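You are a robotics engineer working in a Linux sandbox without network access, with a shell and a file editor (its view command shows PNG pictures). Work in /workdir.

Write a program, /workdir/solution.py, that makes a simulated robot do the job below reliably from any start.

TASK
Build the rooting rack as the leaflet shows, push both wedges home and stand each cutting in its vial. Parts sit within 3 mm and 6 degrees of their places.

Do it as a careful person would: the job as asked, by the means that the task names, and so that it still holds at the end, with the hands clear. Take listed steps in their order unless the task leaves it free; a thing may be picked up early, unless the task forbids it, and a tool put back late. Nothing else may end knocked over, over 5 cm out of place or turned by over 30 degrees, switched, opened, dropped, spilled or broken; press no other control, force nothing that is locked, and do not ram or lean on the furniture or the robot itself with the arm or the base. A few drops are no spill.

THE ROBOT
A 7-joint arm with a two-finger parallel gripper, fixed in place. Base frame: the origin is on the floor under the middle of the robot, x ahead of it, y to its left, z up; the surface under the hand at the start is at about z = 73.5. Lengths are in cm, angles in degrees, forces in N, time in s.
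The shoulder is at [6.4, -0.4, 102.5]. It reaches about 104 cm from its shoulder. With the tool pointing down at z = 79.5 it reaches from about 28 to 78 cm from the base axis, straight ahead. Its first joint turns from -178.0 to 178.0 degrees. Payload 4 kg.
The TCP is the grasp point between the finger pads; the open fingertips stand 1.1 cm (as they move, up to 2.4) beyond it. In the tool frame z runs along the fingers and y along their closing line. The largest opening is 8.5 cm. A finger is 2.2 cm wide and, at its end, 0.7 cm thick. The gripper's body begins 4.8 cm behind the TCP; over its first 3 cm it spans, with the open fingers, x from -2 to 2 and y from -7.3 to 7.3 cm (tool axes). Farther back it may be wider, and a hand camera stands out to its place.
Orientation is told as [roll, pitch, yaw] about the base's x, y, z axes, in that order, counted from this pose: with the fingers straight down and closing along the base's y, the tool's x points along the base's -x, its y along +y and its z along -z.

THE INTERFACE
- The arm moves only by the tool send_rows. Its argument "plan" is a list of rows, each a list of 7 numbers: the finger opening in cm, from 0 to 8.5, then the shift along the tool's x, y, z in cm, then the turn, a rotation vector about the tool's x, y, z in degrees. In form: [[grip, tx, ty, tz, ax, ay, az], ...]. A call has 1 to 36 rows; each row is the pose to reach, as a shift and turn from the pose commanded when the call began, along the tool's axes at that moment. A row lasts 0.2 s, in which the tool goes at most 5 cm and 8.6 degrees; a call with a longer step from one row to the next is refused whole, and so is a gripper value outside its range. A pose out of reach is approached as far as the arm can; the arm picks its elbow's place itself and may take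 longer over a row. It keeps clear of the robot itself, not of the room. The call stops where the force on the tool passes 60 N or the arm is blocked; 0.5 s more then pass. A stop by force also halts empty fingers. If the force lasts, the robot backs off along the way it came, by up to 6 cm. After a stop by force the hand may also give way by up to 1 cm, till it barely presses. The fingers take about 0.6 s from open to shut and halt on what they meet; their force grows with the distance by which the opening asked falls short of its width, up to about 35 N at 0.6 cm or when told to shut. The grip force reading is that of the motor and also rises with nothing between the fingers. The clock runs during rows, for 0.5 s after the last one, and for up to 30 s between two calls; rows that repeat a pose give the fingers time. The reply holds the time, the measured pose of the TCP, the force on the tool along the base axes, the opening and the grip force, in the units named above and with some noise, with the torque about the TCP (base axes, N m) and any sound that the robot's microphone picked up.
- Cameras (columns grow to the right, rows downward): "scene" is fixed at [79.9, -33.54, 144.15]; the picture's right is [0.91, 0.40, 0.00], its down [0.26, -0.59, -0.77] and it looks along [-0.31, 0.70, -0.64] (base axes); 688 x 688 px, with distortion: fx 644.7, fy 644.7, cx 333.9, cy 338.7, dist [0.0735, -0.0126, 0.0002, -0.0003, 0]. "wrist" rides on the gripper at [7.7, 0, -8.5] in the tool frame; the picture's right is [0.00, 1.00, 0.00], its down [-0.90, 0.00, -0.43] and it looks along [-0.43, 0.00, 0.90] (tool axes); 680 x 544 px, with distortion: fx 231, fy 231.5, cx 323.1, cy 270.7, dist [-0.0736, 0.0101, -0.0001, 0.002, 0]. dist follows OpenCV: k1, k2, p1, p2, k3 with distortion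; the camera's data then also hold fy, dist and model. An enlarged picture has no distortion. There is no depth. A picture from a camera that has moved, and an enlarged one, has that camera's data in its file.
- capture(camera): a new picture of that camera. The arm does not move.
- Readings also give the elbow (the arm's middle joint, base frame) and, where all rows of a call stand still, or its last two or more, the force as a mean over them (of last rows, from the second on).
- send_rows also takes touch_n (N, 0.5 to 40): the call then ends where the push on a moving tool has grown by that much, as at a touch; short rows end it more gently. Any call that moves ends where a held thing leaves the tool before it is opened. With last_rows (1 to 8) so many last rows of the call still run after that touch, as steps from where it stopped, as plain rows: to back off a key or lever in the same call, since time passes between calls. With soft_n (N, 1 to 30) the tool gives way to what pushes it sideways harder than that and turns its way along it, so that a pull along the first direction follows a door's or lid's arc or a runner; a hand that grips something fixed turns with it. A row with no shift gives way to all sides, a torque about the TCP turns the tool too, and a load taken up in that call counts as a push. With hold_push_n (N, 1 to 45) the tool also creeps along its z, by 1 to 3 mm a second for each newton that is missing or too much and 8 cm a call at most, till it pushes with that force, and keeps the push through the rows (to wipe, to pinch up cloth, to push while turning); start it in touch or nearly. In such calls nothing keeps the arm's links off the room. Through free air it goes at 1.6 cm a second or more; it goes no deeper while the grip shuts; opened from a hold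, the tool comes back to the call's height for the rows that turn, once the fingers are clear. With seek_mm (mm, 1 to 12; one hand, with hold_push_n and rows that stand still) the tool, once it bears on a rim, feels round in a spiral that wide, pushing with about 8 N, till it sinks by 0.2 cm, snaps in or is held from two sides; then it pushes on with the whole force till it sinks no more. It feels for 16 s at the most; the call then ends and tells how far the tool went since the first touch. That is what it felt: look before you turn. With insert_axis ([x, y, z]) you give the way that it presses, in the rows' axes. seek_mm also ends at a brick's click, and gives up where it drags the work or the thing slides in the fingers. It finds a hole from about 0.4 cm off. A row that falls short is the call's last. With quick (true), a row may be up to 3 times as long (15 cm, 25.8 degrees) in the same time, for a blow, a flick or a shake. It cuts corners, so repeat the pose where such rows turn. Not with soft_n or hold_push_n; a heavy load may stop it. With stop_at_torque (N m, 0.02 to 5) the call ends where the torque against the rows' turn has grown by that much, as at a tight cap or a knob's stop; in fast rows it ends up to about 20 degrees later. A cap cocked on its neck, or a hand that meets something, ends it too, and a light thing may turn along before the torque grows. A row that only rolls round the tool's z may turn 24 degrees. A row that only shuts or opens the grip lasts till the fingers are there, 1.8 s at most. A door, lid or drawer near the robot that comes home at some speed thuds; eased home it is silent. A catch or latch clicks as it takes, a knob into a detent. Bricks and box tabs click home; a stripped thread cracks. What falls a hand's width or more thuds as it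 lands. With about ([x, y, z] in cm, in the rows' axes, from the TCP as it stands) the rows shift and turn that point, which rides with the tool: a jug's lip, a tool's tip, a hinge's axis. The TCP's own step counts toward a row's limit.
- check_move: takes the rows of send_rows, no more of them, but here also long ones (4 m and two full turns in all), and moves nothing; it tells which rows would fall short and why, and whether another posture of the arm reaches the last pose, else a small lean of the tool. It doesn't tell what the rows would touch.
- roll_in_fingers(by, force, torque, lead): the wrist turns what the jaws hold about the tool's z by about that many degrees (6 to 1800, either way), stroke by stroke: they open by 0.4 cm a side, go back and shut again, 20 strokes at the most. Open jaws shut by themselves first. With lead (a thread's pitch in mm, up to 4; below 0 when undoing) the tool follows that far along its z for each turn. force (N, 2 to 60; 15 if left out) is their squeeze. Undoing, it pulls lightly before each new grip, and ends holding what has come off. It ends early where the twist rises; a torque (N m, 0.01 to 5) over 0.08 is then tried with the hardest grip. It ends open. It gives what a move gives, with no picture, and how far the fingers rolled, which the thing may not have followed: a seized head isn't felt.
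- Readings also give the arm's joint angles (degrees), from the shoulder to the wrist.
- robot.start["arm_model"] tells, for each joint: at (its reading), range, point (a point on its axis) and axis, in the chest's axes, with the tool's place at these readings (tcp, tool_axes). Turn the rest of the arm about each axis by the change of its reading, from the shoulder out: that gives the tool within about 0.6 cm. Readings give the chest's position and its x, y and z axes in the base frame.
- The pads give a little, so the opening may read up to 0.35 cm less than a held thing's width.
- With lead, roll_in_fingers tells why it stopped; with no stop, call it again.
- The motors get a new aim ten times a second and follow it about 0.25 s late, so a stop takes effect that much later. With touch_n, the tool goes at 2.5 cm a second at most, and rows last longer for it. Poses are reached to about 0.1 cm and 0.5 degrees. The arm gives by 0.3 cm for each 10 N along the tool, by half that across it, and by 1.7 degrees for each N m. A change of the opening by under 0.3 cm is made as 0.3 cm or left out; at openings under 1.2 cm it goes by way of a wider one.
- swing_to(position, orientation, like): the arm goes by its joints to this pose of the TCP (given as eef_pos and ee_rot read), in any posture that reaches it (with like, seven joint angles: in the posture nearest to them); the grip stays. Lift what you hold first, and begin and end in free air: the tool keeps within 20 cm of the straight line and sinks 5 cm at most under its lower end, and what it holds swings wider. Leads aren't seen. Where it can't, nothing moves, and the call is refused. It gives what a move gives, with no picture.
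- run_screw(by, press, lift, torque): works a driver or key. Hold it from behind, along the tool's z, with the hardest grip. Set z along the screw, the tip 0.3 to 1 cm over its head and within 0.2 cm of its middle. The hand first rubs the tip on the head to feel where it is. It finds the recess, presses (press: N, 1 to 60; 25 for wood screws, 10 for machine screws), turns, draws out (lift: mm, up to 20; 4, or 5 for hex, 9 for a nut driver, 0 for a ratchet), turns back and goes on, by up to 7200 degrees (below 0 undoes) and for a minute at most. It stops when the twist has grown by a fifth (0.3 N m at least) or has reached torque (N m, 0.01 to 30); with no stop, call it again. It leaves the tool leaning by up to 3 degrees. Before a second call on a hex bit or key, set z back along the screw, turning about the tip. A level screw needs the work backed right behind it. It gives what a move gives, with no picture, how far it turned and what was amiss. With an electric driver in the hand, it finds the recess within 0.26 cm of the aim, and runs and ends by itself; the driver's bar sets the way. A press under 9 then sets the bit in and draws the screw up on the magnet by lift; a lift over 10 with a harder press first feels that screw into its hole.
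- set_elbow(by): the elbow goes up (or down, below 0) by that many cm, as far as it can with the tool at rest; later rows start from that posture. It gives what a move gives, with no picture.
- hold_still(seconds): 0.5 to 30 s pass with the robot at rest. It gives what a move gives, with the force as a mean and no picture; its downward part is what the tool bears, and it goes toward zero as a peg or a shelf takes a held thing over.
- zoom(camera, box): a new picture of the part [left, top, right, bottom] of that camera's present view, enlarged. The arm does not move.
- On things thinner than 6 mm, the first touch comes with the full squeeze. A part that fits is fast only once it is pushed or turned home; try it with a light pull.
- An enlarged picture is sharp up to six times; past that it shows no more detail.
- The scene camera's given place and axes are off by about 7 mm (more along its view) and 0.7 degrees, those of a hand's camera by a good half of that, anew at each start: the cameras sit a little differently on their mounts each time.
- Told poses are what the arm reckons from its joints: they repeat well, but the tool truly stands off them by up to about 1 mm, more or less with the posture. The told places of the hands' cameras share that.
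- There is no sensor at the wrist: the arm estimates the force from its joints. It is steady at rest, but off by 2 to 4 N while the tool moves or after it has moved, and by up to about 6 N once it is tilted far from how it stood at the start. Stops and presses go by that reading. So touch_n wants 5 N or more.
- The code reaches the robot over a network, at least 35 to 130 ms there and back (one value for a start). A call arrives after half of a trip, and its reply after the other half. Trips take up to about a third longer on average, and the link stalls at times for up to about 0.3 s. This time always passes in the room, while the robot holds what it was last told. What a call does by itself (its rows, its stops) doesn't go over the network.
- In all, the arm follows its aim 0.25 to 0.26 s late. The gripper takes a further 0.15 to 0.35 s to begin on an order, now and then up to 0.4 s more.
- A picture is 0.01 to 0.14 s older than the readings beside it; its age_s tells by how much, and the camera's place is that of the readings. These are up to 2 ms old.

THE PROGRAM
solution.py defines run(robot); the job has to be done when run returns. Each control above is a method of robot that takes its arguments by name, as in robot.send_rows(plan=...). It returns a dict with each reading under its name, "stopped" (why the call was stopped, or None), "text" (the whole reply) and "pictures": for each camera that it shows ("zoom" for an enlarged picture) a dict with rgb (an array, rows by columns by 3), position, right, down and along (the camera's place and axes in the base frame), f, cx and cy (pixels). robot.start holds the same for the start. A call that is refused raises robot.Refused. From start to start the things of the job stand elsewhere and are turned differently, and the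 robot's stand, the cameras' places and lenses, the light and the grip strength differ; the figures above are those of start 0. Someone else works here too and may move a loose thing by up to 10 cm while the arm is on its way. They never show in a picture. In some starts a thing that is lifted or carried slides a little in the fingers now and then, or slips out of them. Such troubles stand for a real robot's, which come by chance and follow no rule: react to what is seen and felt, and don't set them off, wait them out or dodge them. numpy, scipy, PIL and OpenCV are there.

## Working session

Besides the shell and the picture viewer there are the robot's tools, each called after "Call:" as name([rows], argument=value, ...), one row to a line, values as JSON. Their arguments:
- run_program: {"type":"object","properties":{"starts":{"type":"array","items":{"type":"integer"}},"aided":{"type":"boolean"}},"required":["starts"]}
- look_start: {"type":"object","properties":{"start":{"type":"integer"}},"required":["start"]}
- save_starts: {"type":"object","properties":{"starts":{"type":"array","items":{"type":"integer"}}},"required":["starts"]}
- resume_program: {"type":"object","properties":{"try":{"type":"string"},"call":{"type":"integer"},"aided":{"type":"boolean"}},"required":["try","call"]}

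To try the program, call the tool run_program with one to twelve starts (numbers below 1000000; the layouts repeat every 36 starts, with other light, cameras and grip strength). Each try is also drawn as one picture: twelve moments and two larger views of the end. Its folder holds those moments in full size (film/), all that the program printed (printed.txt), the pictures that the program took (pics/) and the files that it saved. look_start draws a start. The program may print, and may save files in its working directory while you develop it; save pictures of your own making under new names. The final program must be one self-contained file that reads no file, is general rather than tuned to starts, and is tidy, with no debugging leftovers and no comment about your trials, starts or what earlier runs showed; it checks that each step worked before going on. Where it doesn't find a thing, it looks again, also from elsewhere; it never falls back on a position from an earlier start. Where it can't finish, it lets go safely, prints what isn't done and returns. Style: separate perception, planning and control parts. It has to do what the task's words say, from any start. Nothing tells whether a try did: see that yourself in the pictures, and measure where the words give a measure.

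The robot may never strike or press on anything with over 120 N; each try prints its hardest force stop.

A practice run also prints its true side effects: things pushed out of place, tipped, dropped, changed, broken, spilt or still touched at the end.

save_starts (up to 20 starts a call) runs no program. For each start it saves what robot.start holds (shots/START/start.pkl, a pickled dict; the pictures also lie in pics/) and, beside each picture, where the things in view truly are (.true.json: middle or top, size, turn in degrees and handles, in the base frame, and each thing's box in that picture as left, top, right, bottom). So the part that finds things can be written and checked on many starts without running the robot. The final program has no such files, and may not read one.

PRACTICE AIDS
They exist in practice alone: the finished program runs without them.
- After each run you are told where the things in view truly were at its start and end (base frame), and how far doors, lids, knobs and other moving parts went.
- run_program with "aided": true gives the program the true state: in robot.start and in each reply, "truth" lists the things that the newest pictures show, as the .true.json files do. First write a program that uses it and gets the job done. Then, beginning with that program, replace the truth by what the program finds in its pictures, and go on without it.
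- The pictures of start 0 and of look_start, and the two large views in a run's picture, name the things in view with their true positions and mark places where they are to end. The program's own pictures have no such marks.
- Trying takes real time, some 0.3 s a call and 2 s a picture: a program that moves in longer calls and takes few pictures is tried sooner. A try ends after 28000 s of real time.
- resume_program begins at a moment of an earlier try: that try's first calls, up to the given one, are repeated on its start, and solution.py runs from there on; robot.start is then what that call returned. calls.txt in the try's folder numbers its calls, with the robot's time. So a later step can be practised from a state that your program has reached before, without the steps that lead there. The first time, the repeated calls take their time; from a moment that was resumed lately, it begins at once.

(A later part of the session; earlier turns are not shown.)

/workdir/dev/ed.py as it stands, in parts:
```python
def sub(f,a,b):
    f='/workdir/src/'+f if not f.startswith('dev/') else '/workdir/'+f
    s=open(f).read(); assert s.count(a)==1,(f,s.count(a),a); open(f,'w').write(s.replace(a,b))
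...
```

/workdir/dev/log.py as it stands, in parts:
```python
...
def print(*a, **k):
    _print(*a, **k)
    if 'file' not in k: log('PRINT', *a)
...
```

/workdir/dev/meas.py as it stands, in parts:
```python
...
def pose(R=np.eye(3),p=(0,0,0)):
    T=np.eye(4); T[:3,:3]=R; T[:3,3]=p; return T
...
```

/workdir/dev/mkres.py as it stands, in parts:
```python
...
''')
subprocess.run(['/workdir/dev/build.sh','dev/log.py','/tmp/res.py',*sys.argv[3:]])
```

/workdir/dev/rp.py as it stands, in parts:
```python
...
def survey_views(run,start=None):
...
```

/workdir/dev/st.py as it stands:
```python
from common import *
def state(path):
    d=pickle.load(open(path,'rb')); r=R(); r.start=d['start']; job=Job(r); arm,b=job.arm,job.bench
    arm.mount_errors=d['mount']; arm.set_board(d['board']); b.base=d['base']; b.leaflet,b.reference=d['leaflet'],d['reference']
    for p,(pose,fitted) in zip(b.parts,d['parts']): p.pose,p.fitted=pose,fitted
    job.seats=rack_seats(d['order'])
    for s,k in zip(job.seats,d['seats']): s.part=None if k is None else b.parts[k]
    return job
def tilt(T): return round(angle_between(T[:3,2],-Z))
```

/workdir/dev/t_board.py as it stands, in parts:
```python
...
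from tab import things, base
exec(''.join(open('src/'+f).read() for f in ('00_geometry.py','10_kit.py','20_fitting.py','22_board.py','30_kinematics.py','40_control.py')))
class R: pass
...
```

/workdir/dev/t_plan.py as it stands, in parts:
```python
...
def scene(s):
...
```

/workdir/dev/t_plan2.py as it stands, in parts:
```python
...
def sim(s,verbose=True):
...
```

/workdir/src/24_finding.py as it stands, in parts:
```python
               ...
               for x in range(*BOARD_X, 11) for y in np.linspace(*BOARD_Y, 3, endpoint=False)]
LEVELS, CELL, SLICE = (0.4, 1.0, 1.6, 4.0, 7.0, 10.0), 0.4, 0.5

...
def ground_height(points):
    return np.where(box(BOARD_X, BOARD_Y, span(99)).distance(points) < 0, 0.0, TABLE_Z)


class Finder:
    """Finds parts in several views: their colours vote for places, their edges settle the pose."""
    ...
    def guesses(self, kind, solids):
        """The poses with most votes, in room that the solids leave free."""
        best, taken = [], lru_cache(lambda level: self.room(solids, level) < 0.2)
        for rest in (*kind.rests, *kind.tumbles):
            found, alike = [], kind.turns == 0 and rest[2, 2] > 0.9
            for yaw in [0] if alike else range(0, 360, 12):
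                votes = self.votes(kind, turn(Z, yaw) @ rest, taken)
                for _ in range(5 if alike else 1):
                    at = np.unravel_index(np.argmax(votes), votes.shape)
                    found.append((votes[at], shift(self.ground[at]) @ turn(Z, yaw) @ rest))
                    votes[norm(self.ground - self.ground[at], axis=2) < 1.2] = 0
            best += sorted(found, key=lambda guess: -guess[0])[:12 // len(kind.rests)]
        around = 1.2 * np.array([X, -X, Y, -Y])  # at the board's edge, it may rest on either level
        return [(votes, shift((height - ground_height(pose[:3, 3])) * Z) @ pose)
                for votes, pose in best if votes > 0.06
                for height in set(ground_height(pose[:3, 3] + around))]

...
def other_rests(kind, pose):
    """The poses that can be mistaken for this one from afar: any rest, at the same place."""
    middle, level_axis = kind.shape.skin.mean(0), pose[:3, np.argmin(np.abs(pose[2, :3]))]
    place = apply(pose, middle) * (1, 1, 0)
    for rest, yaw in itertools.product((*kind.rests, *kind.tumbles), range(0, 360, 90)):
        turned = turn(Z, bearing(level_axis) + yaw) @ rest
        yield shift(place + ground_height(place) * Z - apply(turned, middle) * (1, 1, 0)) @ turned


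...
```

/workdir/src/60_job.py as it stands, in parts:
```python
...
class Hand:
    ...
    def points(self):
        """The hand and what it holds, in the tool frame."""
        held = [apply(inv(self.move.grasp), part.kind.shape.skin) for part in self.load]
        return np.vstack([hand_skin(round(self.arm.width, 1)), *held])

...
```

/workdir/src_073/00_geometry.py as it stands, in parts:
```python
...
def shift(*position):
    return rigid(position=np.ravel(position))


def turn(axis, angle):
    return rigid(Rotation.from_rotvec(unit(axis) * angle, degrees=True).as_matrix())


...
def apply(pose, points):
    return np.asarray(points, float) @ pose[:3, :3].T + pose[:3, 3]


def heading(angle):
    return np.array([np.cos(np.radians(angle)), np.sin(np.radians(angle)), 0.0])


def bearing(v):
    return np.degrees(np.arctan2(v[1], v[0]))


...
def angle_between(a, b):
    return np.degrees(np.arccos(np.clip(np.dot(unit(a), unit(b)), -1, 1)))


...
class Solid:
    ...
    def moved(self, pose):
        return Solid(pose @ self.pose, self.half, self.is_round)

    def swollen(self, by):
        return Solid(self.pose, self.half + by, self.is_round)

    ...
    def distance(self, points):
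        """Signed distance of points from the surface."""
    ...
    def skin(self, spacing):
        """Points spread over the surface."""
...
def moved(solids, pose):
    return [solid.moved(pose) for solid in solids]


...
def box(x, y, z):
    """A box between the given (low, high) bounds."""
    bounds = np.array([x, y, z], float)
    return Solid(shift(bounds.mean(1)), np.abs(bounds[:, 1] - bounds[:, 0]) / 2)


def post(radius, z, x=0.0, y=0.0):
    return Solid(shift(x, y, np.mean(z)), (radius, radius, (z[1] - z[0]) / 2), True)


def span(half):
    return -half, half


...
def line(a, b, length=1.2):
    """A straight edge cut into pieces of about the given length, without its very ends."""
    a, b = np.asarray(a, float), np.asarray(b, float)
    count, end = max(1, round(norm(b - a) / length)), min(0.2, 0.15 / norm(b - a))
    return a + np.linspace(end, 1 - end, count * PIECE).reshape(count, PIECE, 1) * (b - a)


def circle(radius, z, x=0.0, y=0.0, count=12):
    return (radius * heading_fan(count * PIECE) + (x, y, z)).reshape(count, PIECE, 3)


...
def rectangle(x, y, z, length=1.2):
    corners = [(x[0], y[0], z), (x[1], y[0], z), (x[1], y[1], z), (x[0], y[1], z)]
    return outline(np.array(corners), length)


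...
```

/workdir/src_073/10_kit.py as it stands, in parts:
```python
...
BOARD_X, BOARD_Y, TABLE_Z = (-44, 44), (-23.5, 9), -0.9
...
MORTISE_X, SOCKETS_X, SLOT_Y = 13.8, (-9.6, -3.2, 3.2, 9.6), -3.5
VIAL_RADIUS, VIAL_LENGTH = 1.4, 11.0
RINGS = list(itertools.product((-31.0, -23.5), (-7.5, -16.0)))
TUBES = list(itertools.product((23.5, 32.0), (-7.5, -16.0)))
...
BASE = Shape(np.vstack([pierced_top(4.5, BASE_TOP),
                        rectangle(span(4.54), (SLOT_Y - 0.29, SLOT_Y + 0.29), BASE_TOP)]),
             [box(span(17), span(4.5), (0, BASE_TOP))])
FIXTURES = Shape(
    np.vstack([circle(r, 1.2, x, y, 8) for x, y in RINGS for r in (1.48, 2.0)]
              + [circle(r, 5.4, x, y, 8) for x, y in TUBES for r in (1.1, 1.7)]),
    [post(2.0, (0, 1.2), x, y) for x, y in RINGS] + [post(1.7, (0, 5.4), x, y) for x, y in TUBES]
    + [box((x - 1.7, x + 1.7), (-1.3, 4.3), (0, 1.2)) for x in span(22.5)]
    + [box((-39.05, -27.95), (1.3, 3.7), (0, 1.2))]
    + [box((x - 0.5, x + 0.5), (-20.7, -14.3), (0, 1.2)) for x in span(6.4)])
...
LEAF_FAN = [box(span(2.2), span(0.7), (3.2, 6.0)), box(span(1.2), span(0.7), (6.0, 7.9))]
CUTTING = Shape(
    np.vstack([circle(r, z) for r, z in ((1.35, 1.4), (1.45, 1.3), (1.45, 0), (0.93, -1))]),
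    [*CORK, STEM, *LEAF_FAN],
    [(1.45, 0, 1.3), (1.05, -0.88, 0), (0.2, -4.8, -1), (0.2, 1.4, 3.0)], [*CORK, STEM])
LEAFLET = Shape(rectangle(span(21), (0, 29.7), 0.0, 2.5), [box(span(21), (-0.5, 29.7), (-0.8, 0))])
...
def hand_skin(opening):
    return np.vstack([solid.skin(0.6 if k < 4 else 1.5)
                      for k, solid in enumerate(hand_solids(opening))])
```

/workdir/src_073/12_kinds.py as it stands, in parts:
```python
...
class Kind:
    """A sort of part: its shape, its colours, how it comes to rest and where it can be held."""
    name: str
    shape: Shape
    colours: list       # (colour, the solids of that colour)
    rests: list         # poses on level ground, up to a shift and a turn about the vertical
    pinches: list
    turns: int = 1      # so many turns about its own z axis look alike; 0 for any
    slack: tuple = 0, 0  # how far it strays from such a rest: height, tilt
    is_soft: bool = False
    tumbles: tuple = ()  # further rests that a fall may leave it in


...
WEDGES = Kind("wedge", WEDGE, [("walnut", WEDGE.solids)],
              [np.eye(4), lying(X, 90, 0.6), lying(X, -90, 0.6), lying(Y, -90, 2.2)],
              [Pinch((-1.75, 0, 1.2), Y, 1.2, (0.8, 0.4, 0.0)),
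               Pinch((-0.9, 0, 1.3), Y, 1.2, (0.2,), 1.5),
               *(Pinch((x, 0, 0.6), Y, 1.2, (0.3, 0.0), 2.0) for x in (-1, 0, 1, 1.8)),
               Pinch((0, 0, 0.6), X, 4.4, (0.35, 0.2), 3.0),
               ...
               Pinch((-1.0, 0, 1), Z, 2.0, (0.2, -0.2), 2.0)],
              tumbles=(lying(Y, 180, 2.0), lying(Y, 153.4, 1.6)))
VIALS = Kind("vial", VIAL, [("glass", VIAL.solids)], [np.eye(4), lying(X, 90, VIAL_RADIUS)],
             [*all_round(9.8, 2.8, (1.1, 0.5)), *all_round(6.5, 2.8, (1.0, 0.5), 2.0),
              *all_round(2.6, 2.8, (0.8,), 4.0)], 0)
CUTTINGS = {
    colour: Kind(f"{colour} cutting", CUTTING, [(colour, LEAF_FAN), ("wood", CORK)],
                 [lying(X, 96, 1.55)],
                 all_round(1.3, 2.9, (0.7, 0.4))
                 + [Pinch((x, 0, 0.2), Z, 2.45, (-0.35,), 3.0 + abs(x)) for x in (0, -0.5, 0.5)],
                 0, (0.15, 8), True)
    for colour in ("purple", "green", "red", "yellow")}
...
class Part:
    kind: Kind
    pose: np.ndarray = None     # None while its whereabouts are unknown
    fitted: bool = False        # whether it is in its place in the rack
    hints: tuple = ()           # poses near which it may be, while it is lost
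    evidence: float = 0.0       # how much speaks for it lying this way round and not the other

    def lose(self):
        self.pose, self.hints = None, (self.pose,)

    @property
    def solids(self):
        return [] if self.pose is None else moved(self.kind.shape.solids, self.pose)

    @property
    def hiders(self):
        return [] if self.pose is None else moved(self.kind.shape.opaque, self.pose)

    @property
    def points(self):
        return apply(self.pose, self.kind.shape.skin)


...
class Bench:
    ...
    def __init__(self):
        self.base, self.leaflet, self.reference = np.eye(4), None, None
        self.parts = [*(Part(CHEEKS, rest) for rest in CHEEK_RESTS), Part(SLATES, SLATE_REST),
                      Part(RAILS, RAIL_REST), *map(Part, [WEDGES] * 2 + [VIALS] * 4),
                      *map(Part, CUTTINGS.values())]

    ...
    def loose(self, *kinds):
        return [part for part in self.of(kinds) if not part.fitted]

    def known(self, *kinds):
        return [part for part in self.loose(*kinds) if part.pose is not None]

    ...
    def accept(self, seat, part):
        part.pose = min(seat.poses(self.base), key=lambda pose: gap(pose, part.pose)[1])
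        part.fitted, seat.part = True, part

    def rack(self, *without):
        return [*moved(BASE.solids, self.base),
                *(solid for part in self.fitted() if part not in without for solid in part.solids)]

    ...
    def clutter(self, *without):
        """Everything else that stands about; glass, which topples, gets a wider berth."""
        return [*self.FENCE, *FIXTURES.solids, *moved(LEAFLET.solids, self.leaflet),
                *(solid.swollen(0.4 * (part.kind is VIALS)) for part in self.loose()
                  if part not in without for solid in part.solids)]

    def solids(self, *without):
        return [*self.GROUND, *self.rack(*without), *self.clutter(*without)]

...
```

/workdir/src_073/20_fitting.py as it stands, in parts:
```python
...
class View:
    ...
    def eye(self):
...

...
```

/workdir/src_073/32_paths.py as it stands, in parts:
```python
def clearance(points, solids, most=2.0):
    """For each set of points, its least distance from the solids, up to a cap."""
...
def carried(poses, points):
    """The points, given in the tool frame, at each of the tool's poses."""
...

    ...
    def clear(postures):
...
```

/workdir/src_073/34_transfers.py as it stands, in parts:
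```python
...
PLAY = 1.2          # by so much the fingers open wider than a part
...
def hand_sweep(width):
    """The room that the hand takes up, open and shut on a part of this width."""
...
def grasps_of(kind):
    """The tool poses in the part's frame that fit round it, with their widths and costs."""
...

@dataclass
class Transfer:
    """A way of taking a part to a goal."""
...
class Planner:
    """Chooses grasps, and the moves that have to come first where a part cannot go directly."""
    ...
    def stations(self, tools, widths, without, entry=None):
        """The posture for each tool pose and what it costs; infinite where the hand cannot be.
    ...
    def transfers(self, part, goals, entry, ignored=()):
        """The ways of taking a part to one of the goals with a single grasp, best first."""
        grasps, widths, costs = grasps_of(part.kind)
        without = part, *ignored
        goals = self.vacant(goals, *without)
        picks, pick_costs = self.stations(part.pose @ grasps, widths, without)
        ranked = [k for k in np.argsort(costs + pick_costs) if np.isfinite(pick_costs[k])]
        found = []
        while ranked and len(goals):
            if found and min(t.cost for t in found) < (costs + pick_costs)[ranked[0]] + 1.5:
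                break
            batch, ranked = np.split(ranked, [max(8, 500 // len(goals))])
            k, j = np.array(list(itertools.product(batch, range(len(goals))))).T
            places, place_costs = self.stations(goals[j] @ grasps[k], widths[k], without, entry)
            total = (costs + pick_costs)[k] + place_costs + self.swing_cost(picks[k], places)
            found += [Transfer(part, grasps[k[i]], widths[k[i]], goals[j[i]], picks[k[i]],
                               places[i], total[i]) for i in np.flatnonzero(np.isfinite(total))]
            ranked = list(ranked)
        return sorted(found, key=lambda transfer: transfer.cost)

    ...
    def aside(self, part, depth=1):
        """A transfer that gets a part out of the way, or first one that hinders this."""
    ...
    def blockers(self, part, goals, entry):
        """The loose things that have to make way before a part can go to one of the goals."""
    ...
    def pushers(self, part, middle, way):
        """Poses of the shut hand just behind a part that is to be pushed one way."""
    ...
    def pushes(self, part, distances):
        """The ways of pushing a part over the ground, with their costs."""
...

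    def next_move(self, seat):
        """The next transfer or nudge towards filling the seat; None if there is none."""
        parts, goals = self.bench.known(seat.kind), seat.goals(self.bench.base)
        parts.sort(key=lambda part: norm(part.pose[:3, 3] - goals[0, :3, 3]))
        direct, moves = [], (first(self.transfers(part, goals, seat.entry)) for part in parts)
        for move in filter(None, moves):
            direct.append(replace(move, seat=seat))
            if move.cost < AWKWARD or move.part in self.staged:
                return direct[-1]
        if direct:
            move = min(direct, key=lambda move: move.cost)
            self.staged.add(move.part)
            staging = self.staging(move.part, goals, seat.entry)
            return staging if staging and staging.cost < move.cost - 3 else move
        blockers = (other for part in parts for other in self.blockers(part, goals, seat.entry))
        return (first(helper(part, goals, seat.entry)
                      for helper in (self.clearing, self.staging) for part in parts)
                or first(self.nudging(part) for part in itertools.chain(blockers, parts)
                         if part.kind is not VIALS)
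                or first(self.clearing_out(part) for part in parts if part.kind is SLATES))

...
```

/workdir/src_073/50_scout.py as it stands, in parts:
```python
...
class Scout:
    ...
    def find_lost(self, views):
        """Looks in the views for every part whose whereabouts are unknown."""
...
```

```bash
cd /workdir; cat > dev/t_x.py <<'E'
from st import *
job=state('runs/074_start28/state0.pkl'); b,P=job.bench,job.planner
for seat in job.seats[:12]:
    p=b.known(seat.kind)[0]; p.pose=seat.pose; b.accept(seat,p)
seat=job.seats[12]; red,yel=b.parts[-2:]
goals=seat.goals(b.base)
print('blockers',[o.kind.name for o in P.blockers(red,goals,seat.entry)])
for p in (red,yel):
    G,W,C=grasps_of(p.kind)
    for ign in ([],[red,yel]):
        q,c=P.stations(p.pose@G,W,[p,*ign]); print(p.kind.name,len(ign),[(w,int(np.isfinite(c[W==w]).sum()),c[W==w].min().round(1)) for w in set(W)])
    for w in set(W):
        T=(p.pose@G)[W==w]; ok=-T[:,2,2]>0.2; r=P.room(T[ok],hand_sweep(w),[p]); print(' room',w,np.sort(r)[-5:])
    print([(round(c,1),n.stroke.round(1)) for c,n in P.pushes(p,(2.0,3.5,5.0))])
    things=[s for s in b.solids(p) if s not in b.GROUND]
    along=bearing(p.pose[:3,2])
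    for a in range(0,360,30):
        way=heading(along+a); path=np.array([shift(d*way)@p.pose for d in np.linspace(0,3.5,6)])
        room=clearance(carried(path,CUTTING.skin),things); tools=P.pushers(p,p.solids[0].pose[:3,3],way)
        print(a,way.round(1),room.round(1),len(tools),P.room(tools,hand_skin(0),[p]).max().round(2) if len(tools) else None)
E
dev/py dev/t_x.py; python3 - <<'E'
import cv2,os,numpy as np
run='074_start28'
fs=[f for f in sorted(os.listdir(f'/workdir/runs/{run}/pics')) if f.endswith('wrist.png')][1:11]
a=cv2.imread(f'/workdir/runs/{run}/pics/{fs[6]}')[200:400,300:480]; b=cv2.imread(f'/workdir/runs/{run}/pics/{fs[7]}')[130:330,310:490]
c=cv2.imread(f'/workdir/runs/074_start31/pics/032_wrist.png')[150:350,180:360]
cv2.imwrite('/workdir/view/a.png',np.hstack([cv2.resize(x,None,fx=3,fy=3,interpolation=cv2.INTER_CUBIC) for x in (a,b,c)]))
E
```

```text
blockers []
red cutting 0 [(np.float64(2.9), 0, np.float64(inf)), (np.float64(2.45), 0, np.float64(inf))]
red cutting 2 [(np.float64(2.9), 0, np.float64(inf)), (np.float64(2.45), 12, np.float64(0.0))]
 room 2.9 [-0.4  -0.32 -0.29  0.    0.  ]
 room 2.45 [-0.06  0.05  0.05  0.06  0.06]
[(np.float64(9.7), array([ 1.1, -2. ,  0. ]))]
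0 [-0. -1.  0.] [-0.4 -0.2 -0.2 -0.2 -0.2  0.2] 10 0.16
30 [ 0.5 -0.9  0. ] [-0.4 -0.3 -0.6 -0.6 -0.6 -0.7] 12 0.71
60 [ 0.8 -0.5  0. ] [-0.4 -0.4 -0.7 -0.7 -0.7 -0.7] 12 -0.29
90 [ 1. -0.  0.] [-0.4 -0.4 -0.6 -0.6 -0.6 -0.6] 12 -0.97
120 [0.9 0.5 0. ] [-0.4 -0.4 -0.6 -0.5 -0.6 -0.6] 6 -0.72
150 [0.5 0.8 0. ] [-0.4 -0.5 -0.5 -0.6 -0.6 -0.7] 0 None
180 [0. 1. 0.] [-0.4 -0.6 -0.6 -0.6 -0.6 -0.7] 0 None
210 [-0.5  0.9  0. ] [-0.4 -0.5 -0.3 -0.2 -0.7 -1. ] 0 None
240 [-0.8  0.5  0. ] [-0.4 -0.2  0.2 -0.3 -0.8 -1.1] 0 None
270 [-1.  0.  0.] [-0.4  0.1  0.1 -0.6 -1.3 -1.4] 12 -0.12
300 [-0.9 -0.5  0. ] [-0.4  0.   0.3 -0.3 -0.7 -1.2] 12 0.0
330 [-0.5 -0.8  0. ] [-0.4 -0.1  0.5  0.7  0.6  0.6] 12 0.05
yellow cutting 0 [(np.float64(2.9), 0, np.float64(inf)), (np.float64(2.45), 0, np.float64(inf))]
yellow cutting 2 [(np.float64(2.9), 46, np.float64(0.1)), (np.float64(2.45), 14, np.float64(0.0))]
 room 2.9 [0. 0. 0. 0. 0.]
 room 2.45 [-0.19 -0.18 -0.18 -0.09 -0.09]
[(np.float64(7.6), array([-2.1, -1. ,  0. ]))]
0 [0.1 1.  0. ] [-0.6 -0.2 -0.2 -0.2 -0.2  0.2] 0 None
30 [-0.5  0.9  0. ] [-0.6 -0.3 -0.6 -0.7 -0.6 -0.5] 10 0.81
60 [-0.8  0.5  0. ] [-0.6 -0.4 -0.7 -0.7 -0.7 -0.6] 12 1.0
90 [-1.   0.1  0. ] [-0.6 -0.7 -0.7 -0.7 -0.7 -0.7] 12 1.0
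120 [-0.9 -0.5  0. ] [-0.6 -0.7 -0.7 -0.7 -0.7 -0.7] 12 1.0
150 [-0.5 -0.8  0. ] [-0.6 -0.6 -0.6 -0.7 -0.6 -0.6] 0 None
180 [-0.1 -1.   0. ] [-0.6 -0.6 -0.6 -0.5 -0.5 -0.5] 0 None
210 [ 0.5 -0.9  0. ] [-0.6 -0.4 -0.3  0.   0.3  0.3] 0 None
240 [ 0.8 -0.5  0. ] [-0.6 -0.2  0.2  0.8  1.4  2. ] 12 -0.57
270 [ 1.  -0.1  0. ] [-0.6  0.1  0.4  1.1  1.8  2. ] 12 -0.13
300 [0.9 0.5 0. ] [-0.6 -0.   0.6  1.3  1.9  2. ] 12 -0.56
330 [0.5 0.8 0. ] [-0.6 -0.1  0.5  0.8  1.2  1.6] 12 -0.61
```

View /workdir/view/a.png

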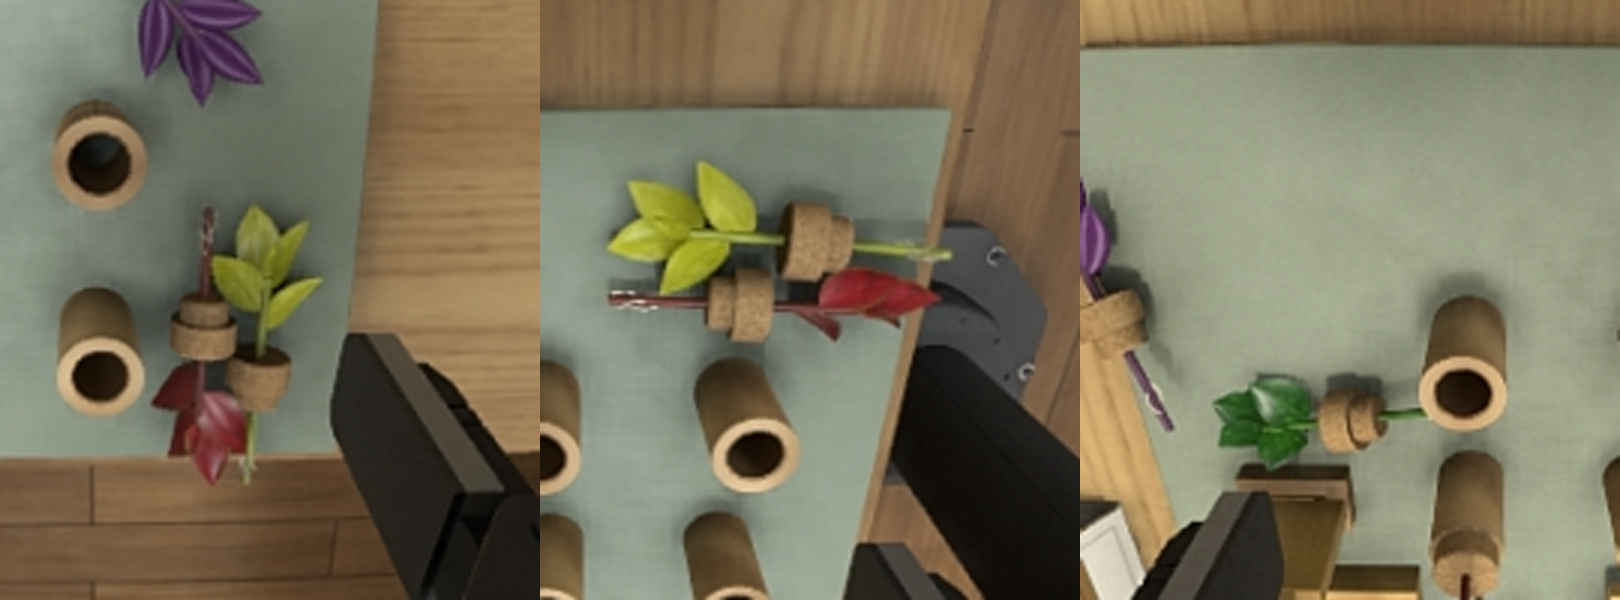

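```bash
cd /workdir; cat dev/tab.py; cat > dev/t_x.py <<'E'
from t_plan import *
img=np.full((50*12,120*12,3),255,np.uint8); px=lambda p:(int((p[0]+60)*12),int((24-p[1])*12))
cv2.rectangle(img,px((-44,9)),px((44,-23.5)),(0,0,0))
for s in [*FIXTURES.solids,*BASE.solids]:
    cv2.fillConvexPoly(img,cv2.convexHull(np.array([px(p) for p in s.skin(0.5)])),(200,200,200))
col=dict(purple=(200,0,150),green=(0,160,0),red=(0,0,255),yellow=(0,190,210),wedge=(0,0,0),vial=(255,150,0))
for s in range(36):
    try: arm,b=scene(s)
    except Exception as e: print(s,'ERR',e); continue
    out=[]
    for p in b.parts[4:]:
        if p.pose is None: out.append('missing '+p.kind.name); continue
        c=col[p.kind.name.split()[0]]
        if p.kind.is_soft:
            cv2.line(img,px(apply(p.pose,-5*Z)),px(apply(p.pose,7*Z)),c); cv2.circle(img,px(apply(p.pose,7*Z)),3,c,-1); cv2.circle(img,px(apply(p.pose,0.7*Z)),5,c,1)
            core=apply(p.pose,np.vstack([x.skin(0.3) for x in CUTTING.solids[:4]]))
            others=[x for o in b.parts if o is not p and o.pose is not None for x in o.solids[:4]]
            r=clearance(core[None],others)[0]; f=clearance(core[None],FIXTURES.solids+BASE.solids)[0]
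            out.append(f'{p.kind.name[0]} {r:.1f}/{f:.1f} t{angle_between(p.pose[:3,2],Z):.0f} roll{np.degrees(np.arcsin(p.pose[2,0])):.0f}')
        else:
            m=p.points.mean(0); cv2.circle(img,px(m),6,c,-1 if p.pose[2,2]>0.9 else 1)
            if p.kind is VIALS and min(norm(m[:2]-r) for r in RINGS)<3: out.append('RING')
            if p.pose[2,2]<0.9: out.append(f'lying {p.kind.name} {m.round(0)}')
    print(s,'; '.join(out))
cv2.imwrite('view/a.png',img)
E
dev/py dev/t_x.py
```

```text
import json, numpy as np, pickle, sys
def things(s):
    out={}
    T=[]
    for c in ('scene','wrist'):
        for t in json.load(open(f'shots/{s}/pics/000_{c}.true.json'))['things']:
            k=(t['name'],tuple(t['centre']))
            if k not in out: out[k]=1; T.append(t)
    return T
def base(T):
    w=[t for t in T if t['name']=='top rail'][0]
    a=np.radians(w['yaw']); c=np.array(w['centre'])+np.array([-np.sin(a)*17.5,np.cos(a)*17.5,-0.7])
    return {'centre':c.round(2).tolist(),'yaw':w['yaw']}
if __name__=='__main__':
  for s in range(26):
    T=things(s)
    st=pickle.load(open(f'shots/{s}/start.pkl','rb'))
    b=base(T)
    a=np.radians(b['yaw']); R=np.array([[np.cos(a),np.sin(a)],[-np.sin(a),np.cos(a)]]); c=np.array(b['centre'][:2])
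    f=lambda p:(R@(np.array(p[:2])-c)).round(1).tolist()
    print(s,'base',b['centre'],b['yaw'],'robot',f([0,0]),'chest',st['chest position'],'eef',st['eef_pos'],st['ee_rot'],'cam',f(st['pictures']['scene']['position']),round(st['pictures']['scene']['position'][2]), len(T))
    if len(sys.argv)>1:
      line=''
      for t in sorted(T,key=lambda t:t['name']):
        if sys.argv[1]=='fix' and t['name'] in('side cheek','top rail','slate sign','work board') or sys.argv[1]=='loose' and t['name'] not in('side cheek','top rail','slate sign','work board','rooting rack base'):
          line+=f" {t['name'].split()[-1][:3] if 'cut' not in t['name'] else t['name'][:4]}{f(t['centre'])}z{t['centre'][2]-b['centre'][2]+1:.1f},y{(t['yaw']-b['yaw']+180)%360-180:.0f},t{t['tilt']}"
      print('   ',line.replace(', ',','))
0 lying vial [-40.  16.   0.]; p 2.0/2.0 t93 roll0; g 2.0/1.2 t98 roll0; r 2.0/2.0 t98 roll0; y 2.0/2.0 t98 roll0
1 lying vial [-30.  16.   0.]; p 2.0/0.9 t103 roll0; g 2.0/1.9 t106 roll0; r 2.0/2.0 t98 roll0; y 2.0/1.4 t98 roll0
2 p 2.0/2.0 t87 roll0; g 2.0/2.0 t102 roll0; r 2.0/2.0 t98 roll0; y 2.0/1.7 t115 roll0
3 p 2.0/2.0 t93 roll0; g 2.0/2.0 t98 roll0; r 2.0/2.0 t98 roll0; y 2.0/1.4 t98 roll0
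4 p 2.0/1.1 t93 roll0; g 0.1/2.0 t98 roll0; r 1.3/2.0 t98 roll0; y 0.1/2.0 t98 roll0
5 p 2.0/2.0 t93 roll0; g 0.6/2.0 t98 roll0; r 2.0/2.0 t98 roll0; y 2.0/2.0 t98 roll0
6 lying wedge [-36.  11.  -0.]; p 2.0/0.5 t93 roll0; g 2.0/2.0 t108 roll0; r 2.0/0.2 t99 roll0; y 2.0/0.6 t98 roll0
7 p 1.3/0.8 t97 roll0; g 2.0/2.0 t98 roll0; r 2.0/1.8 t96 roll0; y 2.0/0.6 t98 roll0
8 p 2.0/2.0 t99 roll0; g 1.9/-1.0 t78 roll0; r 2.0/2.0 t98 roll0; y 2.0/2.0 t98 roll0
9 lying vial [-28.  16.   0.]; p 1.1/2.0 t93 roll0; g 1.6/2.0 t98 roll0; r 2.0/0.4 t98 roll0; y 1.1/2.0 t98 roll0
10 p 1.9/2.0 t93 roll0; g 1.9/0.3 t98 roll0; r 1.9/2.0 t107 roll0; y 2.0/1.2 t98 roll0
11 p 0.3/2.0 t97 roll0; g 0.3/2.0 t98 roll0; r 2.0/-0.0 t84 roll0; y 2.0/2.0 t98 roll0
12 p 2.0/2.0 t93 roll0; g 2.0/-0.1 t98 roll0; r 0.9/-0.0 t98 roll0; y 2.0/2.0 t98 roll0
13 p 2.0/2.0 t93 roll0; g 2.0/1.1 t91 roll0; r 2.0/1.6 t96 roll0; y 2.0/2.0 t98 roll0
14 p 2.0/2.0 t93 roll0; g 1.6/0.9 t102 roll0; r 2.0/1.8 t98 roll0; y 2.0/0.9 t100 roll0
15 lying vial [-24.  16.   0.]; p 2.0/2.0 t93 roll0; g 2.0/-1.0 t78 roll0; r 2.0/2.0 t108 roll0; y 2.0/2.0 t98 roll0
16 p 2.0/1.5 t93 roll0; g 2.0/0.9 t98 roll0; r 1.0/2.0 t98 roll0; y 2.0/1.1 t105 roll0
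17 p 2.0/0.3 t93 roll0; g 2.0/2.0 t98 roll0; r 2.0/2.0 t98 roll0; y 2.0/2.0 t100 roll0
18 p 2.0/0.6 t114 roll0; g 0.9/2.0 t98 roll0; r 2.0/0.2 t96 roll0; y 2.0/2.0 t95 roll0
19 p 2.0/2.0 t93 roll0; g 2.0/2.0 t98 roll0; r 2.0/0.6 t98 roll0; y 2.0/1.1 t98 roll0
20 p 2.0/0.4 t93 roll0; g 2.0/0.7 t98 roll0; r 2.0/2.0 t98 roll0; y 2.0/2.0 t99 roll0
21 lying vial [-31.  16.   0.]; p 1.3/1.0 t93 roll0; g 1.3/1.5 t102 roll0; r 1.1/2.0 t101 roll0; y 2.0/2.0 t98 roll0
22 p 2.0/2.0 t93 roll0; g 2.0/2.0 t98 roll0; r 2.0/2.0 t98 roll0; y 2.0/2.0 t98 roll0
23 p 2.0/2.0 t93 roll0; g 2.0/2.0 t98 roll0; r 1.4/2.0 t103 roll0; y 2.0/0.3 t98 roll0
24 lying vial [-35.  15.   0.]; p 2.0/1.4 t93 roll0; g 2.0/2.0 t98 roll0; r 2.0/0.6 t87 roll0; y 2.0/0.3 t98 roll0
25 p 1.4/1.7 t93 roll0; g 2.0/2.0 t98 roll0; r 1.4/2.0 t98 roll0; y 2.0/1.1 t98 roll0
26 lying vial [-40.  16.   0.]; p 1.1/1.9 t93 roll0; g 2.0/-0.1 t98 roll0; r 2.0/1.5 t91 roll0; y 2.0/1.3 t98 roll0
27 p 2.0/0.3 t97 roll0; g 2.0/1.0 t98 roll0; r 0.9/2.0 t108 roll0; y 2.0/0.0 t98 roll0
28 p 2.0/2.0 t93 roll0; g 2.0/2.0 t98 roll0; r 0.4/1.5 t85 roll0; y 0.4/2.0 t95 roll0
29 p 2.0/2.0 t96 roll0; g 2.0/0.4 t98 roll0; r 2.0/2.0 t98 roll0; y 2.0/2.0 t98 roll0
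30 p 2.0/2.0 t97 roll0; g 2.0/2.0 t98 roll0; r 2.0/2.0 t98 roll0; y 2.0/0.7 t98 roll0
31 lying vial [-48.  16.   0.]; p 2.0/2.0 t104 roll0; g 2.0/0.8 t98 roll0; r 2.0/-1.6 t0 roll0; y 2.0/2.0 t99 roll0
32 p 1.4/1.2 t93 roll0; g 2.0/1.7 t98 roll0; r 1.4/2.0 t98 roll0; y 2.0/0.0 t98 roll0
33 p 2.0/2.0 t93 roll0; g 2.0/2.0 t98 roll0; r 2.0/2.0 t98 roll0; y 2.0/1.3 t98 roll0
34 p 2.0/2.0 t93 roll0; g 2.0/2.0 t98 roll0; r 2.0/1.7 t96 roll0; y 2.0/0.6 t98 roll0
35 p 2.0/1.9 t93 roll0; g 2.0/2.0 t98 roll0; r 0.3/2.0 t98 roll0; y 0.3/2.0 t90 roll0
```

View /workdir/view/a.png

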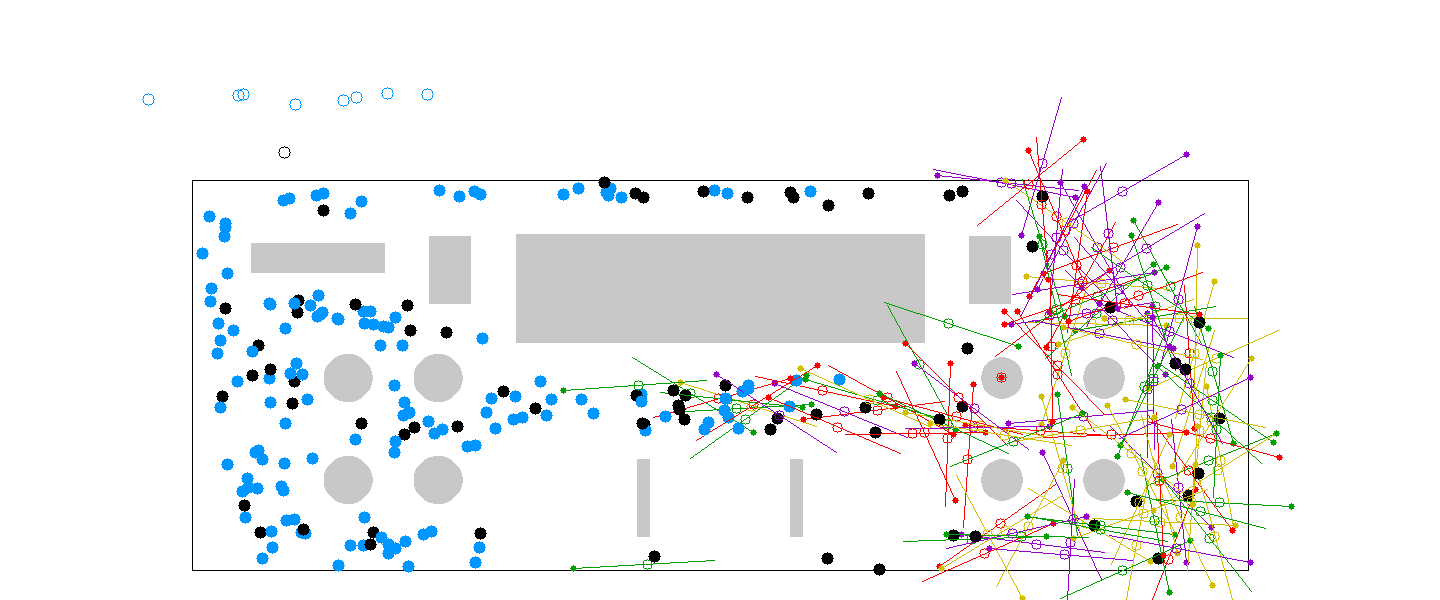

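```bash
cd /workdir; python3 - <<'E'
import sys
sys.path.insert(0,'/workdir/dev')
from ed import *
sub('10_kit.py','VIAL_RADIUS, VIAL_LENGTH = 1.4, 11.0','VIAL_RADIUS, VIAL_LENGTH, TUBE_TOP = 1.4, 11.0, 5.4')
sub('10_kit.py','circle(r, 5.4, x, y, 8)','circle(r, TUBE_TOP, x, y, 8)')
sub('10_kit.py','''    [post(2.0, (0, 1.2), x, y) for x, y in RINGS] + [post(1.7, (0, 5.4), x, y) for x, y in TUBES]
''','''    [post(2.0, (0, 1.2), x, y) for x, y in RINGS]
    + [post(1.7, (0, TUBE_TOP), x, y) for x, y in TUBES]
''')
sub('12_kinds.py','    tumbles: tuple = ()  # further rests that a fall may leave it in','    oddities: tuple = ()  # further rests that it may be found in, but is never put down in')
sub('12_kinds.py','tumbles=(lying','oddities=(lying')
sub('12_kinds.py','0, (0.15, 8), True)','0, (0.15, 8), True, (shift(TUBE_TOP * Z),))')
sub('24_finding.py','''        for rest in (*kind.rests, *kind.tumbles):
            found, alike = [], kind.turns == 0 and rest[2, 2] > 0.9''','''        for rest in (*kind.rests, *kind.oddities):
            found, alike = [], kind is VIALS and rest[2, 2] > 0.9''')
sub('24_finding.py','(*kind.rests, *kind.tumbles), range','(*kind.rests, *kind.oddities), range')
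sub('24_finding.py','(0.4, 1.0, 1.6, 4.0, 7.0, 10.0)','(0.4, 1.0, 1.6, 4.0, 6.4, 10.0)')
E
dev/build.sh; cat > dev/t_x.py <<'E'
from rp import *
LOG=[]
f0=Finder.find
def find(self,kind,*a):
    t=time.time(); p,s=f0(self,kind,*a); LOG.append(f"{kind.name[:3]} {s:.2f} {time.time()-t:.0f}s"+(f' UP {p[:3,3].round(1)} {p[:3,2].round(2)} yaw{bearing(p[:3,0]):.0f}' if kind.is_soft and p is not None and p[2,2]>0.8 else '')); return p,s
Finder.find=find
for run in sys.argv[1:]:
    LOG.clear(); job,views=survey_views(run); job.scout.find_lost(views); print(run,' | '.join(LOG),flush=True)
    pickle.dump(dict(start={k:v for k,v in job.arm.robot.start.items() if k!='pictures'},board=job.arm.board,mount=job.arm.mount_errors,base=np.eye(4),leaflet=job.bench.leaflet,reference=job.bench.reference,parts=[(p.pose,False) for p in job.bench.parts],order=list(CUTTINGS),seats=[None]*14),open(f'runs/{run}/state0.pkl','wb'))
E
(dev/py dev/t_x.py 074_start{31,26,27,28,29} &  dev/py dev/t_x.py 074_start{30,32,33,34,35}; wait)
```

```text
074_start30 pur 0.70 2s | gre 0.63 3s | red 0.63 3s | yel 0.72 2s | wed 0.75 3s | wed 0.74 3s | via 0.51 1s | via 0.48 1s | via 0.47 1s | via 0.44 2s
074_start31 pur 0.67 3s | gre 0.68 3s | red 0.64 3s UP [23.5 -7.5  5.4] [ 0.01 -0.03  1.  ] yaw0 | yel 0.73 3s | wed 0.78 3s | wed 0.76 3s | via 0.51 1s | via 0.50 1s | via 0.49 1s | via 0.46 1s
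074_start32 pur 0.67 2s | gre 0.66 2s | red 0.73 3s | yel 0.70 2s | wed 0.73 3s | wed 0.74 2s | via 0.46 1s | via 0.43 1s | via 0.42 2s | via 0.41 2s
074_start26 pur 0.68 3s | gre 0.65 2s | red 0.66 2s | yel 0.67 3s | wed 0.72 2s | wed 0.67 2s | via 0.46 1s | via 0.43 1s | via 0.41 2s | via 0.39 2s
074_start33 pur 0.70 3s | gre 0.67 2s | red 0.68 2s | yel 0.66 2s | wed 0.71 3s | wed 0.46 3s | via 0.45 1s | via 0.44 1s | via 0.45 1s | via 0.41 1s
074_start27 pur 0.66 3s | gre 0.67 3s | red 0.63 3s | yel 0.72 2s | wed 0.76 2s | wed 0.71 2s | via 0.53 2s | via 0.44 2s | via 0.42 2s | via 0.41 2s
074_start28 pur 0.74 3s | gre 0.76 3s | red 0.68 2s | yel 0.61 3s | wed 0.76 2s | wed 0.75 2s | via 0.45 1s | via 0.43 1s | via 0.42 1s | via 0.41 1s
074_start34 pur 0.68 3s | gre 0.67 3s | red 0.67 3s | yel 0.71 2s | wed 0.75 3s | wed 0.68 2s | via 0.50 1s | via 0.41 1s | via 0.38 1s | via 0.33 6s
074_start35 pur 0.73 2s | gre 0.72 3s | red 0.67 3s | yel 0.71 3s | wed 0.75 2s | wed 0.62 2s | via 0.45 1s | via 0.44 1s | via 0.44 1s | via 0.43 1s
074_start29 pur 0.64 2s | gre 0.69 2s | red 0.69 2s | yel 0.67 2s | wed 0.75 3s | wed 0.76 3s | via 0.46 1s | via 0.43 1s | via 0.37 1s | via 0.34 6s
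```

```bash
cd /workdir; python3 - <<'E'
import sys
sys.path.insert(0,'/workdir/dev')
from ed import *
sub('12_kinds.py','''        self.base, self.leaflet, self.reference = np.eye(4), None, None
''','''        self.base, self.leaflet, self.reference = np.eye(4), None, None
        self.brush = 0.0    # by so much the fingers may brush loose things that do not topple
''')
sub('12_kinds.py','''                *(solid.swollen(0.4 * (part.kind is VIALS)) for part in self.loose()
                  if part not in without for solid in part.solids)]''','''                *(solid.swollen(0.4 if part.kind is VIALS else -self.brush * part.is_light)
                  for part in self.loose() if part not in without for solid in part.solids)]''')
sub('12_kinds.py','''    @property
    def solids(self):
        return [] if self.pose''','''    @property
    def is_light(self):
        """Whether a finger that brushes it only shoves it aside."""
        return self.kind is WEDGES or self.kind.is_soft and abs(self.pose[2, 2]) < 0.8

    @property
    def solids(self):
        return [] if self.pose''')
sub('12_kinds.py','loose things that do not topple','light, loose things')
sub('34_transfers.py','''    def next_move(self, seat):
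        """The next transfer or nudge towards filling the seat; None if there is none."""
''','''    def next_move(self, seat):
        """The next transfer or nudge towards filling the seat; None if there is none."""
        for self.bench.brush in 0.0, 0.3, 0.6, 0.9:  # tangled parts cannot be had without a touch
            move = self.move_towards(seat)
            if move:
                return move
        self.bench.brush = 0.0
        return None

    def move_towards(self, seat):
''')
E
dev/build.sh; cat > dev/t_hard.py <<'E'
import t_plan, t_plan2
from t_plan import *
real=t_plan.scene
POOL={}
for s in range(36):
    for p in real(s)[1].parts[4:]:
        if p.pose is not None and not (p.kind.is_soft and p.pose[2,2]>0.8): POOL.setdefault(p.kind.name.split()[-1],[]).append(p.pose)
CORE=np.vstack([x.skin(0.3) for x in CUTTING.solids[:4]]); FAN=np.vstack([x.swollen(-0.6).skin(0.3) for x in LEAF_FAN])
def rscene(seed):
    rng=np.random.default_rng(seed); arm,b=real(int(rng.integers(36)))
    for p in b.parts[4:]: p.pose=None
    last=None
    for p in b.parts[:3:-1]:
        mode=rng.random()
        for n in itertools.count():
            L=POOL[p.kind.name.split()[-1]]; T=L[rng.integers(len(L))].copy(); c=T[:3,3].copy()
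            lying=p.kind is VIALS and abs(T[2,2])<0.5
            if p.kind.is_soft: T=shift(*c[:2],0)@turn(Z,bearing(T[:3,2])-bearing(p.kind.rests[0][:3,2]))@p.kind.rests[0]; c=T[:3,3].copy()
            T=shift(c+np.r_[rng.normal(size=2)*(0.1 if lying else 1.5),0])@turn(Z,rng.normal()*(1 if lying else 25))@shift(-c)@T
            if p.kind.is_soft and mode<0.5 and last is not None and n<300:
                c=last[:3,3]; T=shift(c+(last[:3,0]*rng.choice([-1,1])*rng.uniform(1.8,4)+last[:3,2]*rng.uniform(-4,6))*(1,1,0))@turn(Z,rng.choice([0,180])+rng.normal()*15)@shift(-c)@last
                if box(BOARD_X,BOARD_Y,span(99)).distance(T[:3,3])>-1.2: continue
            home=p.kind.is_soft and mode>0.9 or p.kind is VIALS and mode>0.95
            if home: T=shift(*(TUBES if p.kind.is_soft else RINGS)[rng.integers(4)],TUBE_TOP*p.kind.is_soft)
            elif (ground_height(apply(T,Z))<0)!=(ground_height(c)<0): continue
            p.pose=T; hard=[*([] if home else FIXTURES.solids),*b.rack(),*moved(LEAFLET.solids,b.leaflet),*(x for o in b.parts if o is not p for x in o.solids[:4])]
            fans=[x.swollen(-0.6) for o in b.parts if o is not p and o.kind.is_soft for x in o.solids[4:]]
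            core=apply(T,CORE if p.kind.is_soft else p.kind.shape.skin)
            if p.kind.is_soft and clearance(apply(T,FAN)[None],hard+fans)[0]<0: continue
            if clearance(core[None],hard)[0]>(0.1 if p.kind.is_soft else 0.2) and clearance(core[None],fans)[0]>0 and (p.kind is not VIALS or lying or box(BOARD_X,BOARD_Y,span(99)).distance(T[:3,3])<-1.4 or T[2,3]<-0.5): break
        if p.kind.is_soft and not home: last=T
    return arm,b
def draw(b,name):
    img=np.full((45*14,104*14,3),255,np.uint8); px=lambda p:(int((p[0]+52)*14),int((19-p[1])*14))
    cv2.rectangle(img,px((-44,9)),px((44,-23.5)),(0,0,0)); col=dict(purple=(200,0,150),green=(0,160,0),red=(0,0,255),yellow=(0,190,210),wedge=(0,0,0),vial=(255,150,0))
    for s in [*FIXTURES.solids,*BASE.solids]: cv2.fillConvexPoly(img,cv2.convexHull(np.array([px(p) for p in s.skin(0.5)])),(200,200,200))
    for p in b.parts:
        for s in p.solids: cv2.polylines(img,[cv2.convexHull(np.array([px(q) for q in s.skin(0.3)]))],True,col.get(p.kind.name.split()[0],(0,100,160)))
    cv2.putText(img,str(name),(5,20),0,0.7,(0,0,0)); return img
nm=Planner.next_move
def next_move(self,seat):
    t=time.time(); m=nm(self,seat); t=time.time()-t
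    if self.bench.brush: self.arm.out.append(f'BRUSH{self.bench.brush}')
    if m and m.part.kind.is_soft and m.part.pose[2,2]>0.8: self.arm.out.append(f'UP{tilt(m.part.pose@m.grasp) if hasattr(m,"grasp") else "NUDGE"}')
    if t>25: self.arm.out.append(f'T{t:.0f}')
    return m
Planner.next_move=next_move
t_plan2.scene=rscene
if __name__=='__main__':
    for s in (range(*map(int,sys.argv[1].split(':'))) if ':' in sys.argv[1] else map(int,sys.argv[1:])):
        try: t_plan2.sim(s,False)
        except Exception as e: print(s,'**EXC',repr(e),flush=True)
E
sed -i 's/pl=P.pressing(seat,m.part); out.append(f.p{tilt(pl\[0\])}. if pl else .\*\*NOPRESS\*\*.)/pl=P.pressing(seat,m.part,4.7); pl or out.append("**NOPRESS**")/' dev/t_plan2.py; grep -n NOPRESS dev/t_plan2.py
cat > dev/t_x.py <<'E'
from st import *
for run in ('074_start28','074_start31'):
    job=state(f'runs/{run}/state0.pkl'); b,P=job.bench,job.planner
    for seat in job.seats[:12]:
        p=b.known(seat.kind)[0]; p.pose=seat.pose; b.accept(seat,p)
    seat=job.seats[12]; t=time.time()
    m=P.next_move(seat); print(run,b.brush,time.time()-t,m and (m.part.kind.name,m.stroke if isinstance(m,Nudge) else (m.width,m.grasp[:3,3],tilt(m.part.pose@m.grasp),tilt(m.goal@m.grasp),m.goal[:3,3],bool(m.seat),m.cost)))
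E
dev/py dev/t_x.py; export OMP_NUM_THREADS=1; (timeout 500 dev/py dev/t_hard.py 0:12 & timeout 500 dev/py dev/t_hard.py 12:24; wait)
```

```text
34:                pl=P.pressing(seat,m.part,4.7); pl or out.append("**NOPRESS**")
074_start28 0.3 12.835224151611328 ('red cutting', (np.float64(2.45), array([-0.5 ,  2.74,  0.2 ]), 5, 6, array([36.74,  0.18,  1.55]), False, np.float64(5.506971514066816)))
074_start31 0.0 0.6009953022003174 ('red cutting', (np.float64(2.9), array([-0.  ,  0.  ,  3.26]), 2, 0, array([ 3.2,  0. , 11.8]), True, np.float64(0.7001954969868777)))
12 [pur 2.45 -5,-10] [gre 2.45 -5,-10] UP0 35
0 [pur 2.45 -33,-12] [gre 2.9 12,-13] UP0 37
13 [pur 2.9 15,-16] [gre 2.9 -33,-12] UP0 32
1 [pur 2.9 18,-19] [gre 2.45 18,-19] **red cutting FAIL** UP0 41
14 [via 2.8 -38,-10] UP0 [gre 2.45 18,-19] [red 2.45 -16,-13] 32
15 [via 2.8 40,-6] [wed 4.4 -14,-14] **vial 4 FAIL** BRUSH0.3 [pur 2.9 -16,-15] [gre 2.9 -16,-15] 60
2 [red 2.9 13,-16] T56 [via 2.8 -20,-14] (r4 0s) BRUSH0.3 [pur 2.45 -11,-12] !gre8 [yel 2.9 12,-13] 93
16 **right wedge FAIL** UP0 UP20 22
17 [gre 2.45 40,-11] <nudge red [-1.8  1.4]> [red 2.9 11,-12] 41
18 [wed 4.4 12,-14] (r4 0s) [yel 2.9 10,-13] [red 2.9 -37,-6] (r4 0s) 48
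3 **right wedge FAIL** T65 [via 2.8 -20,-14] UP0 [red 2.45 -5,-10] [yel 2.9 16,-13] 115
19 [pur 2.45 -12,-13] UP0 UP0 26
4 [via 2.8 -16,-14] [gre 2.45 34,1] [yel 2.45 11,-12] 19
5 [via 2.8 28,-12] (out1) UP0 [yel 2.45 36,-1] 17
20 [pur 2.45 18,-19] [red 2.45 13,-16] [yel 2.9 18,-19] 39
6 [wed 1.2 -40,-14] [gre 2.45 40,-11] [red 2.9 -16,-15] 56
7 [red 2.45 14,-17] [gre 2.45 -4,-11] [yel 2.9 36,-1] 29
8 [via 2.8 -0,-14] [gre 2.45 11,-12] UP0 19
21 T64 [via 2.8 -9,-11] (r4 0s) UP0 BRUSH0.6 [gre 2.45 18,-19] UP0 [yel 2.45 36,-1] 102
22 <nudge wed [5.3 0. ]> [wed 4.4 40,-13] !wed13 [wed 2.0 39,-14] !wed11 [gre 2.45 29,-0] UP0 61
```

```bash
cd /workdir; python3 - <<'E'
import sys
sys.path.insert(0,'/workdir/dev')
from ed import *
sub('34_transfers.py','''@dataclass
class Transfer:''','''def leaf_costs(part):
    """For each grasp, what it costs that the hand comes down past a standing cutting's leaves."""
    if not part.kind.is_soft or part.is_light:
        return 0
    grasps, widths, _ = grasps_of(part.kind)
    room = np.min([clearance(carried(shift(z * Z) @ grasps, hand_skin(widths.max() + PLAY)),
                             LEAF_FAN, 1.0) for z in range(0, 8, 2)], 0)
    return np.where(room > 0.3, 8 * (1 - room), np.inf)


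@dataclass
class Transfer:''')
sub('34_transfers.py','''        without = part, *ignored
''','''        without, costs = (part, *ignored), costs + leaf_costs(part)
''')
sub('34_transfers.py','''ranked = [k for k in np.argsort(costs + pick_costs) if np.isfinite(pick_costs[k])]''','''ranked = [k for k in np.argsort(costs + pick_costs) if costs[k] + pick_costs[k] < np.inf]''')
sub('dev/t_hard.py',"    if t>25:","    if m is None: cv2.imwrite(f'view/f{SEED[0]}.png',draw(self.bench,f'{SEED[0]} {seat.name}')); FAILS.append(copy.deepcopy((self.arm.board,[(p.pose,p.fitted) for p in self.bench.parts],seat.name))); pickle.dump(FAILS[-1],open(f'exp/fail{SEED[0]}.pkl','wb')); raise Stop\n    if t>25:")
sub('dev/t_hard.py',"nm=Planner.next_move","import copy\nSEED=[0]; FAILS=[]\nclass Stop(Exception): pass\nnm=Planner.next_move")
sub('dev/t_hard.py',"        try: t_plan2.sim(s,False)\n","        SEED[0]=s\n        try: t_plan2.sim(s,False)\n        except Stop: print(s,'**FAIL**',FAILS[-1][2],flush=True)\n")
E
dev/build.sh; dev/py dev/t_x.py; export OMP_NUM_THREADS=1; (timeout 500 dev/py dev/t_hard.py 1 15 & timeout 500 dev/py dev/t_hard.py 3 16; wait); python3 dev/mont.py view/a.png 2 0.6 view/f{1,15,3,16}.png
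```

```text
074_start28 0.3 12.763429164886475 ('red cutting', (np.float64(2.45), array([-0.5 ,  2.74,  0.2 ]), 5, 6, array([36.74,  0.18,  1.55]), False, np.float64(5.506971514066816)))
074_start31 0.0 1.1595609188079834 ('red cutting', (np.float64(2.9), array([ 0.98, -0.  ,  3.  ]), 30, 30, array([ 3.2,  0. , 11.8]), True, np.float64(3.8659755464758523)))
3 **FAIL** right wedge
16 **FAIL** right wedge
1 **FAIL** red cutting
15 **FAIL** vial 4
```

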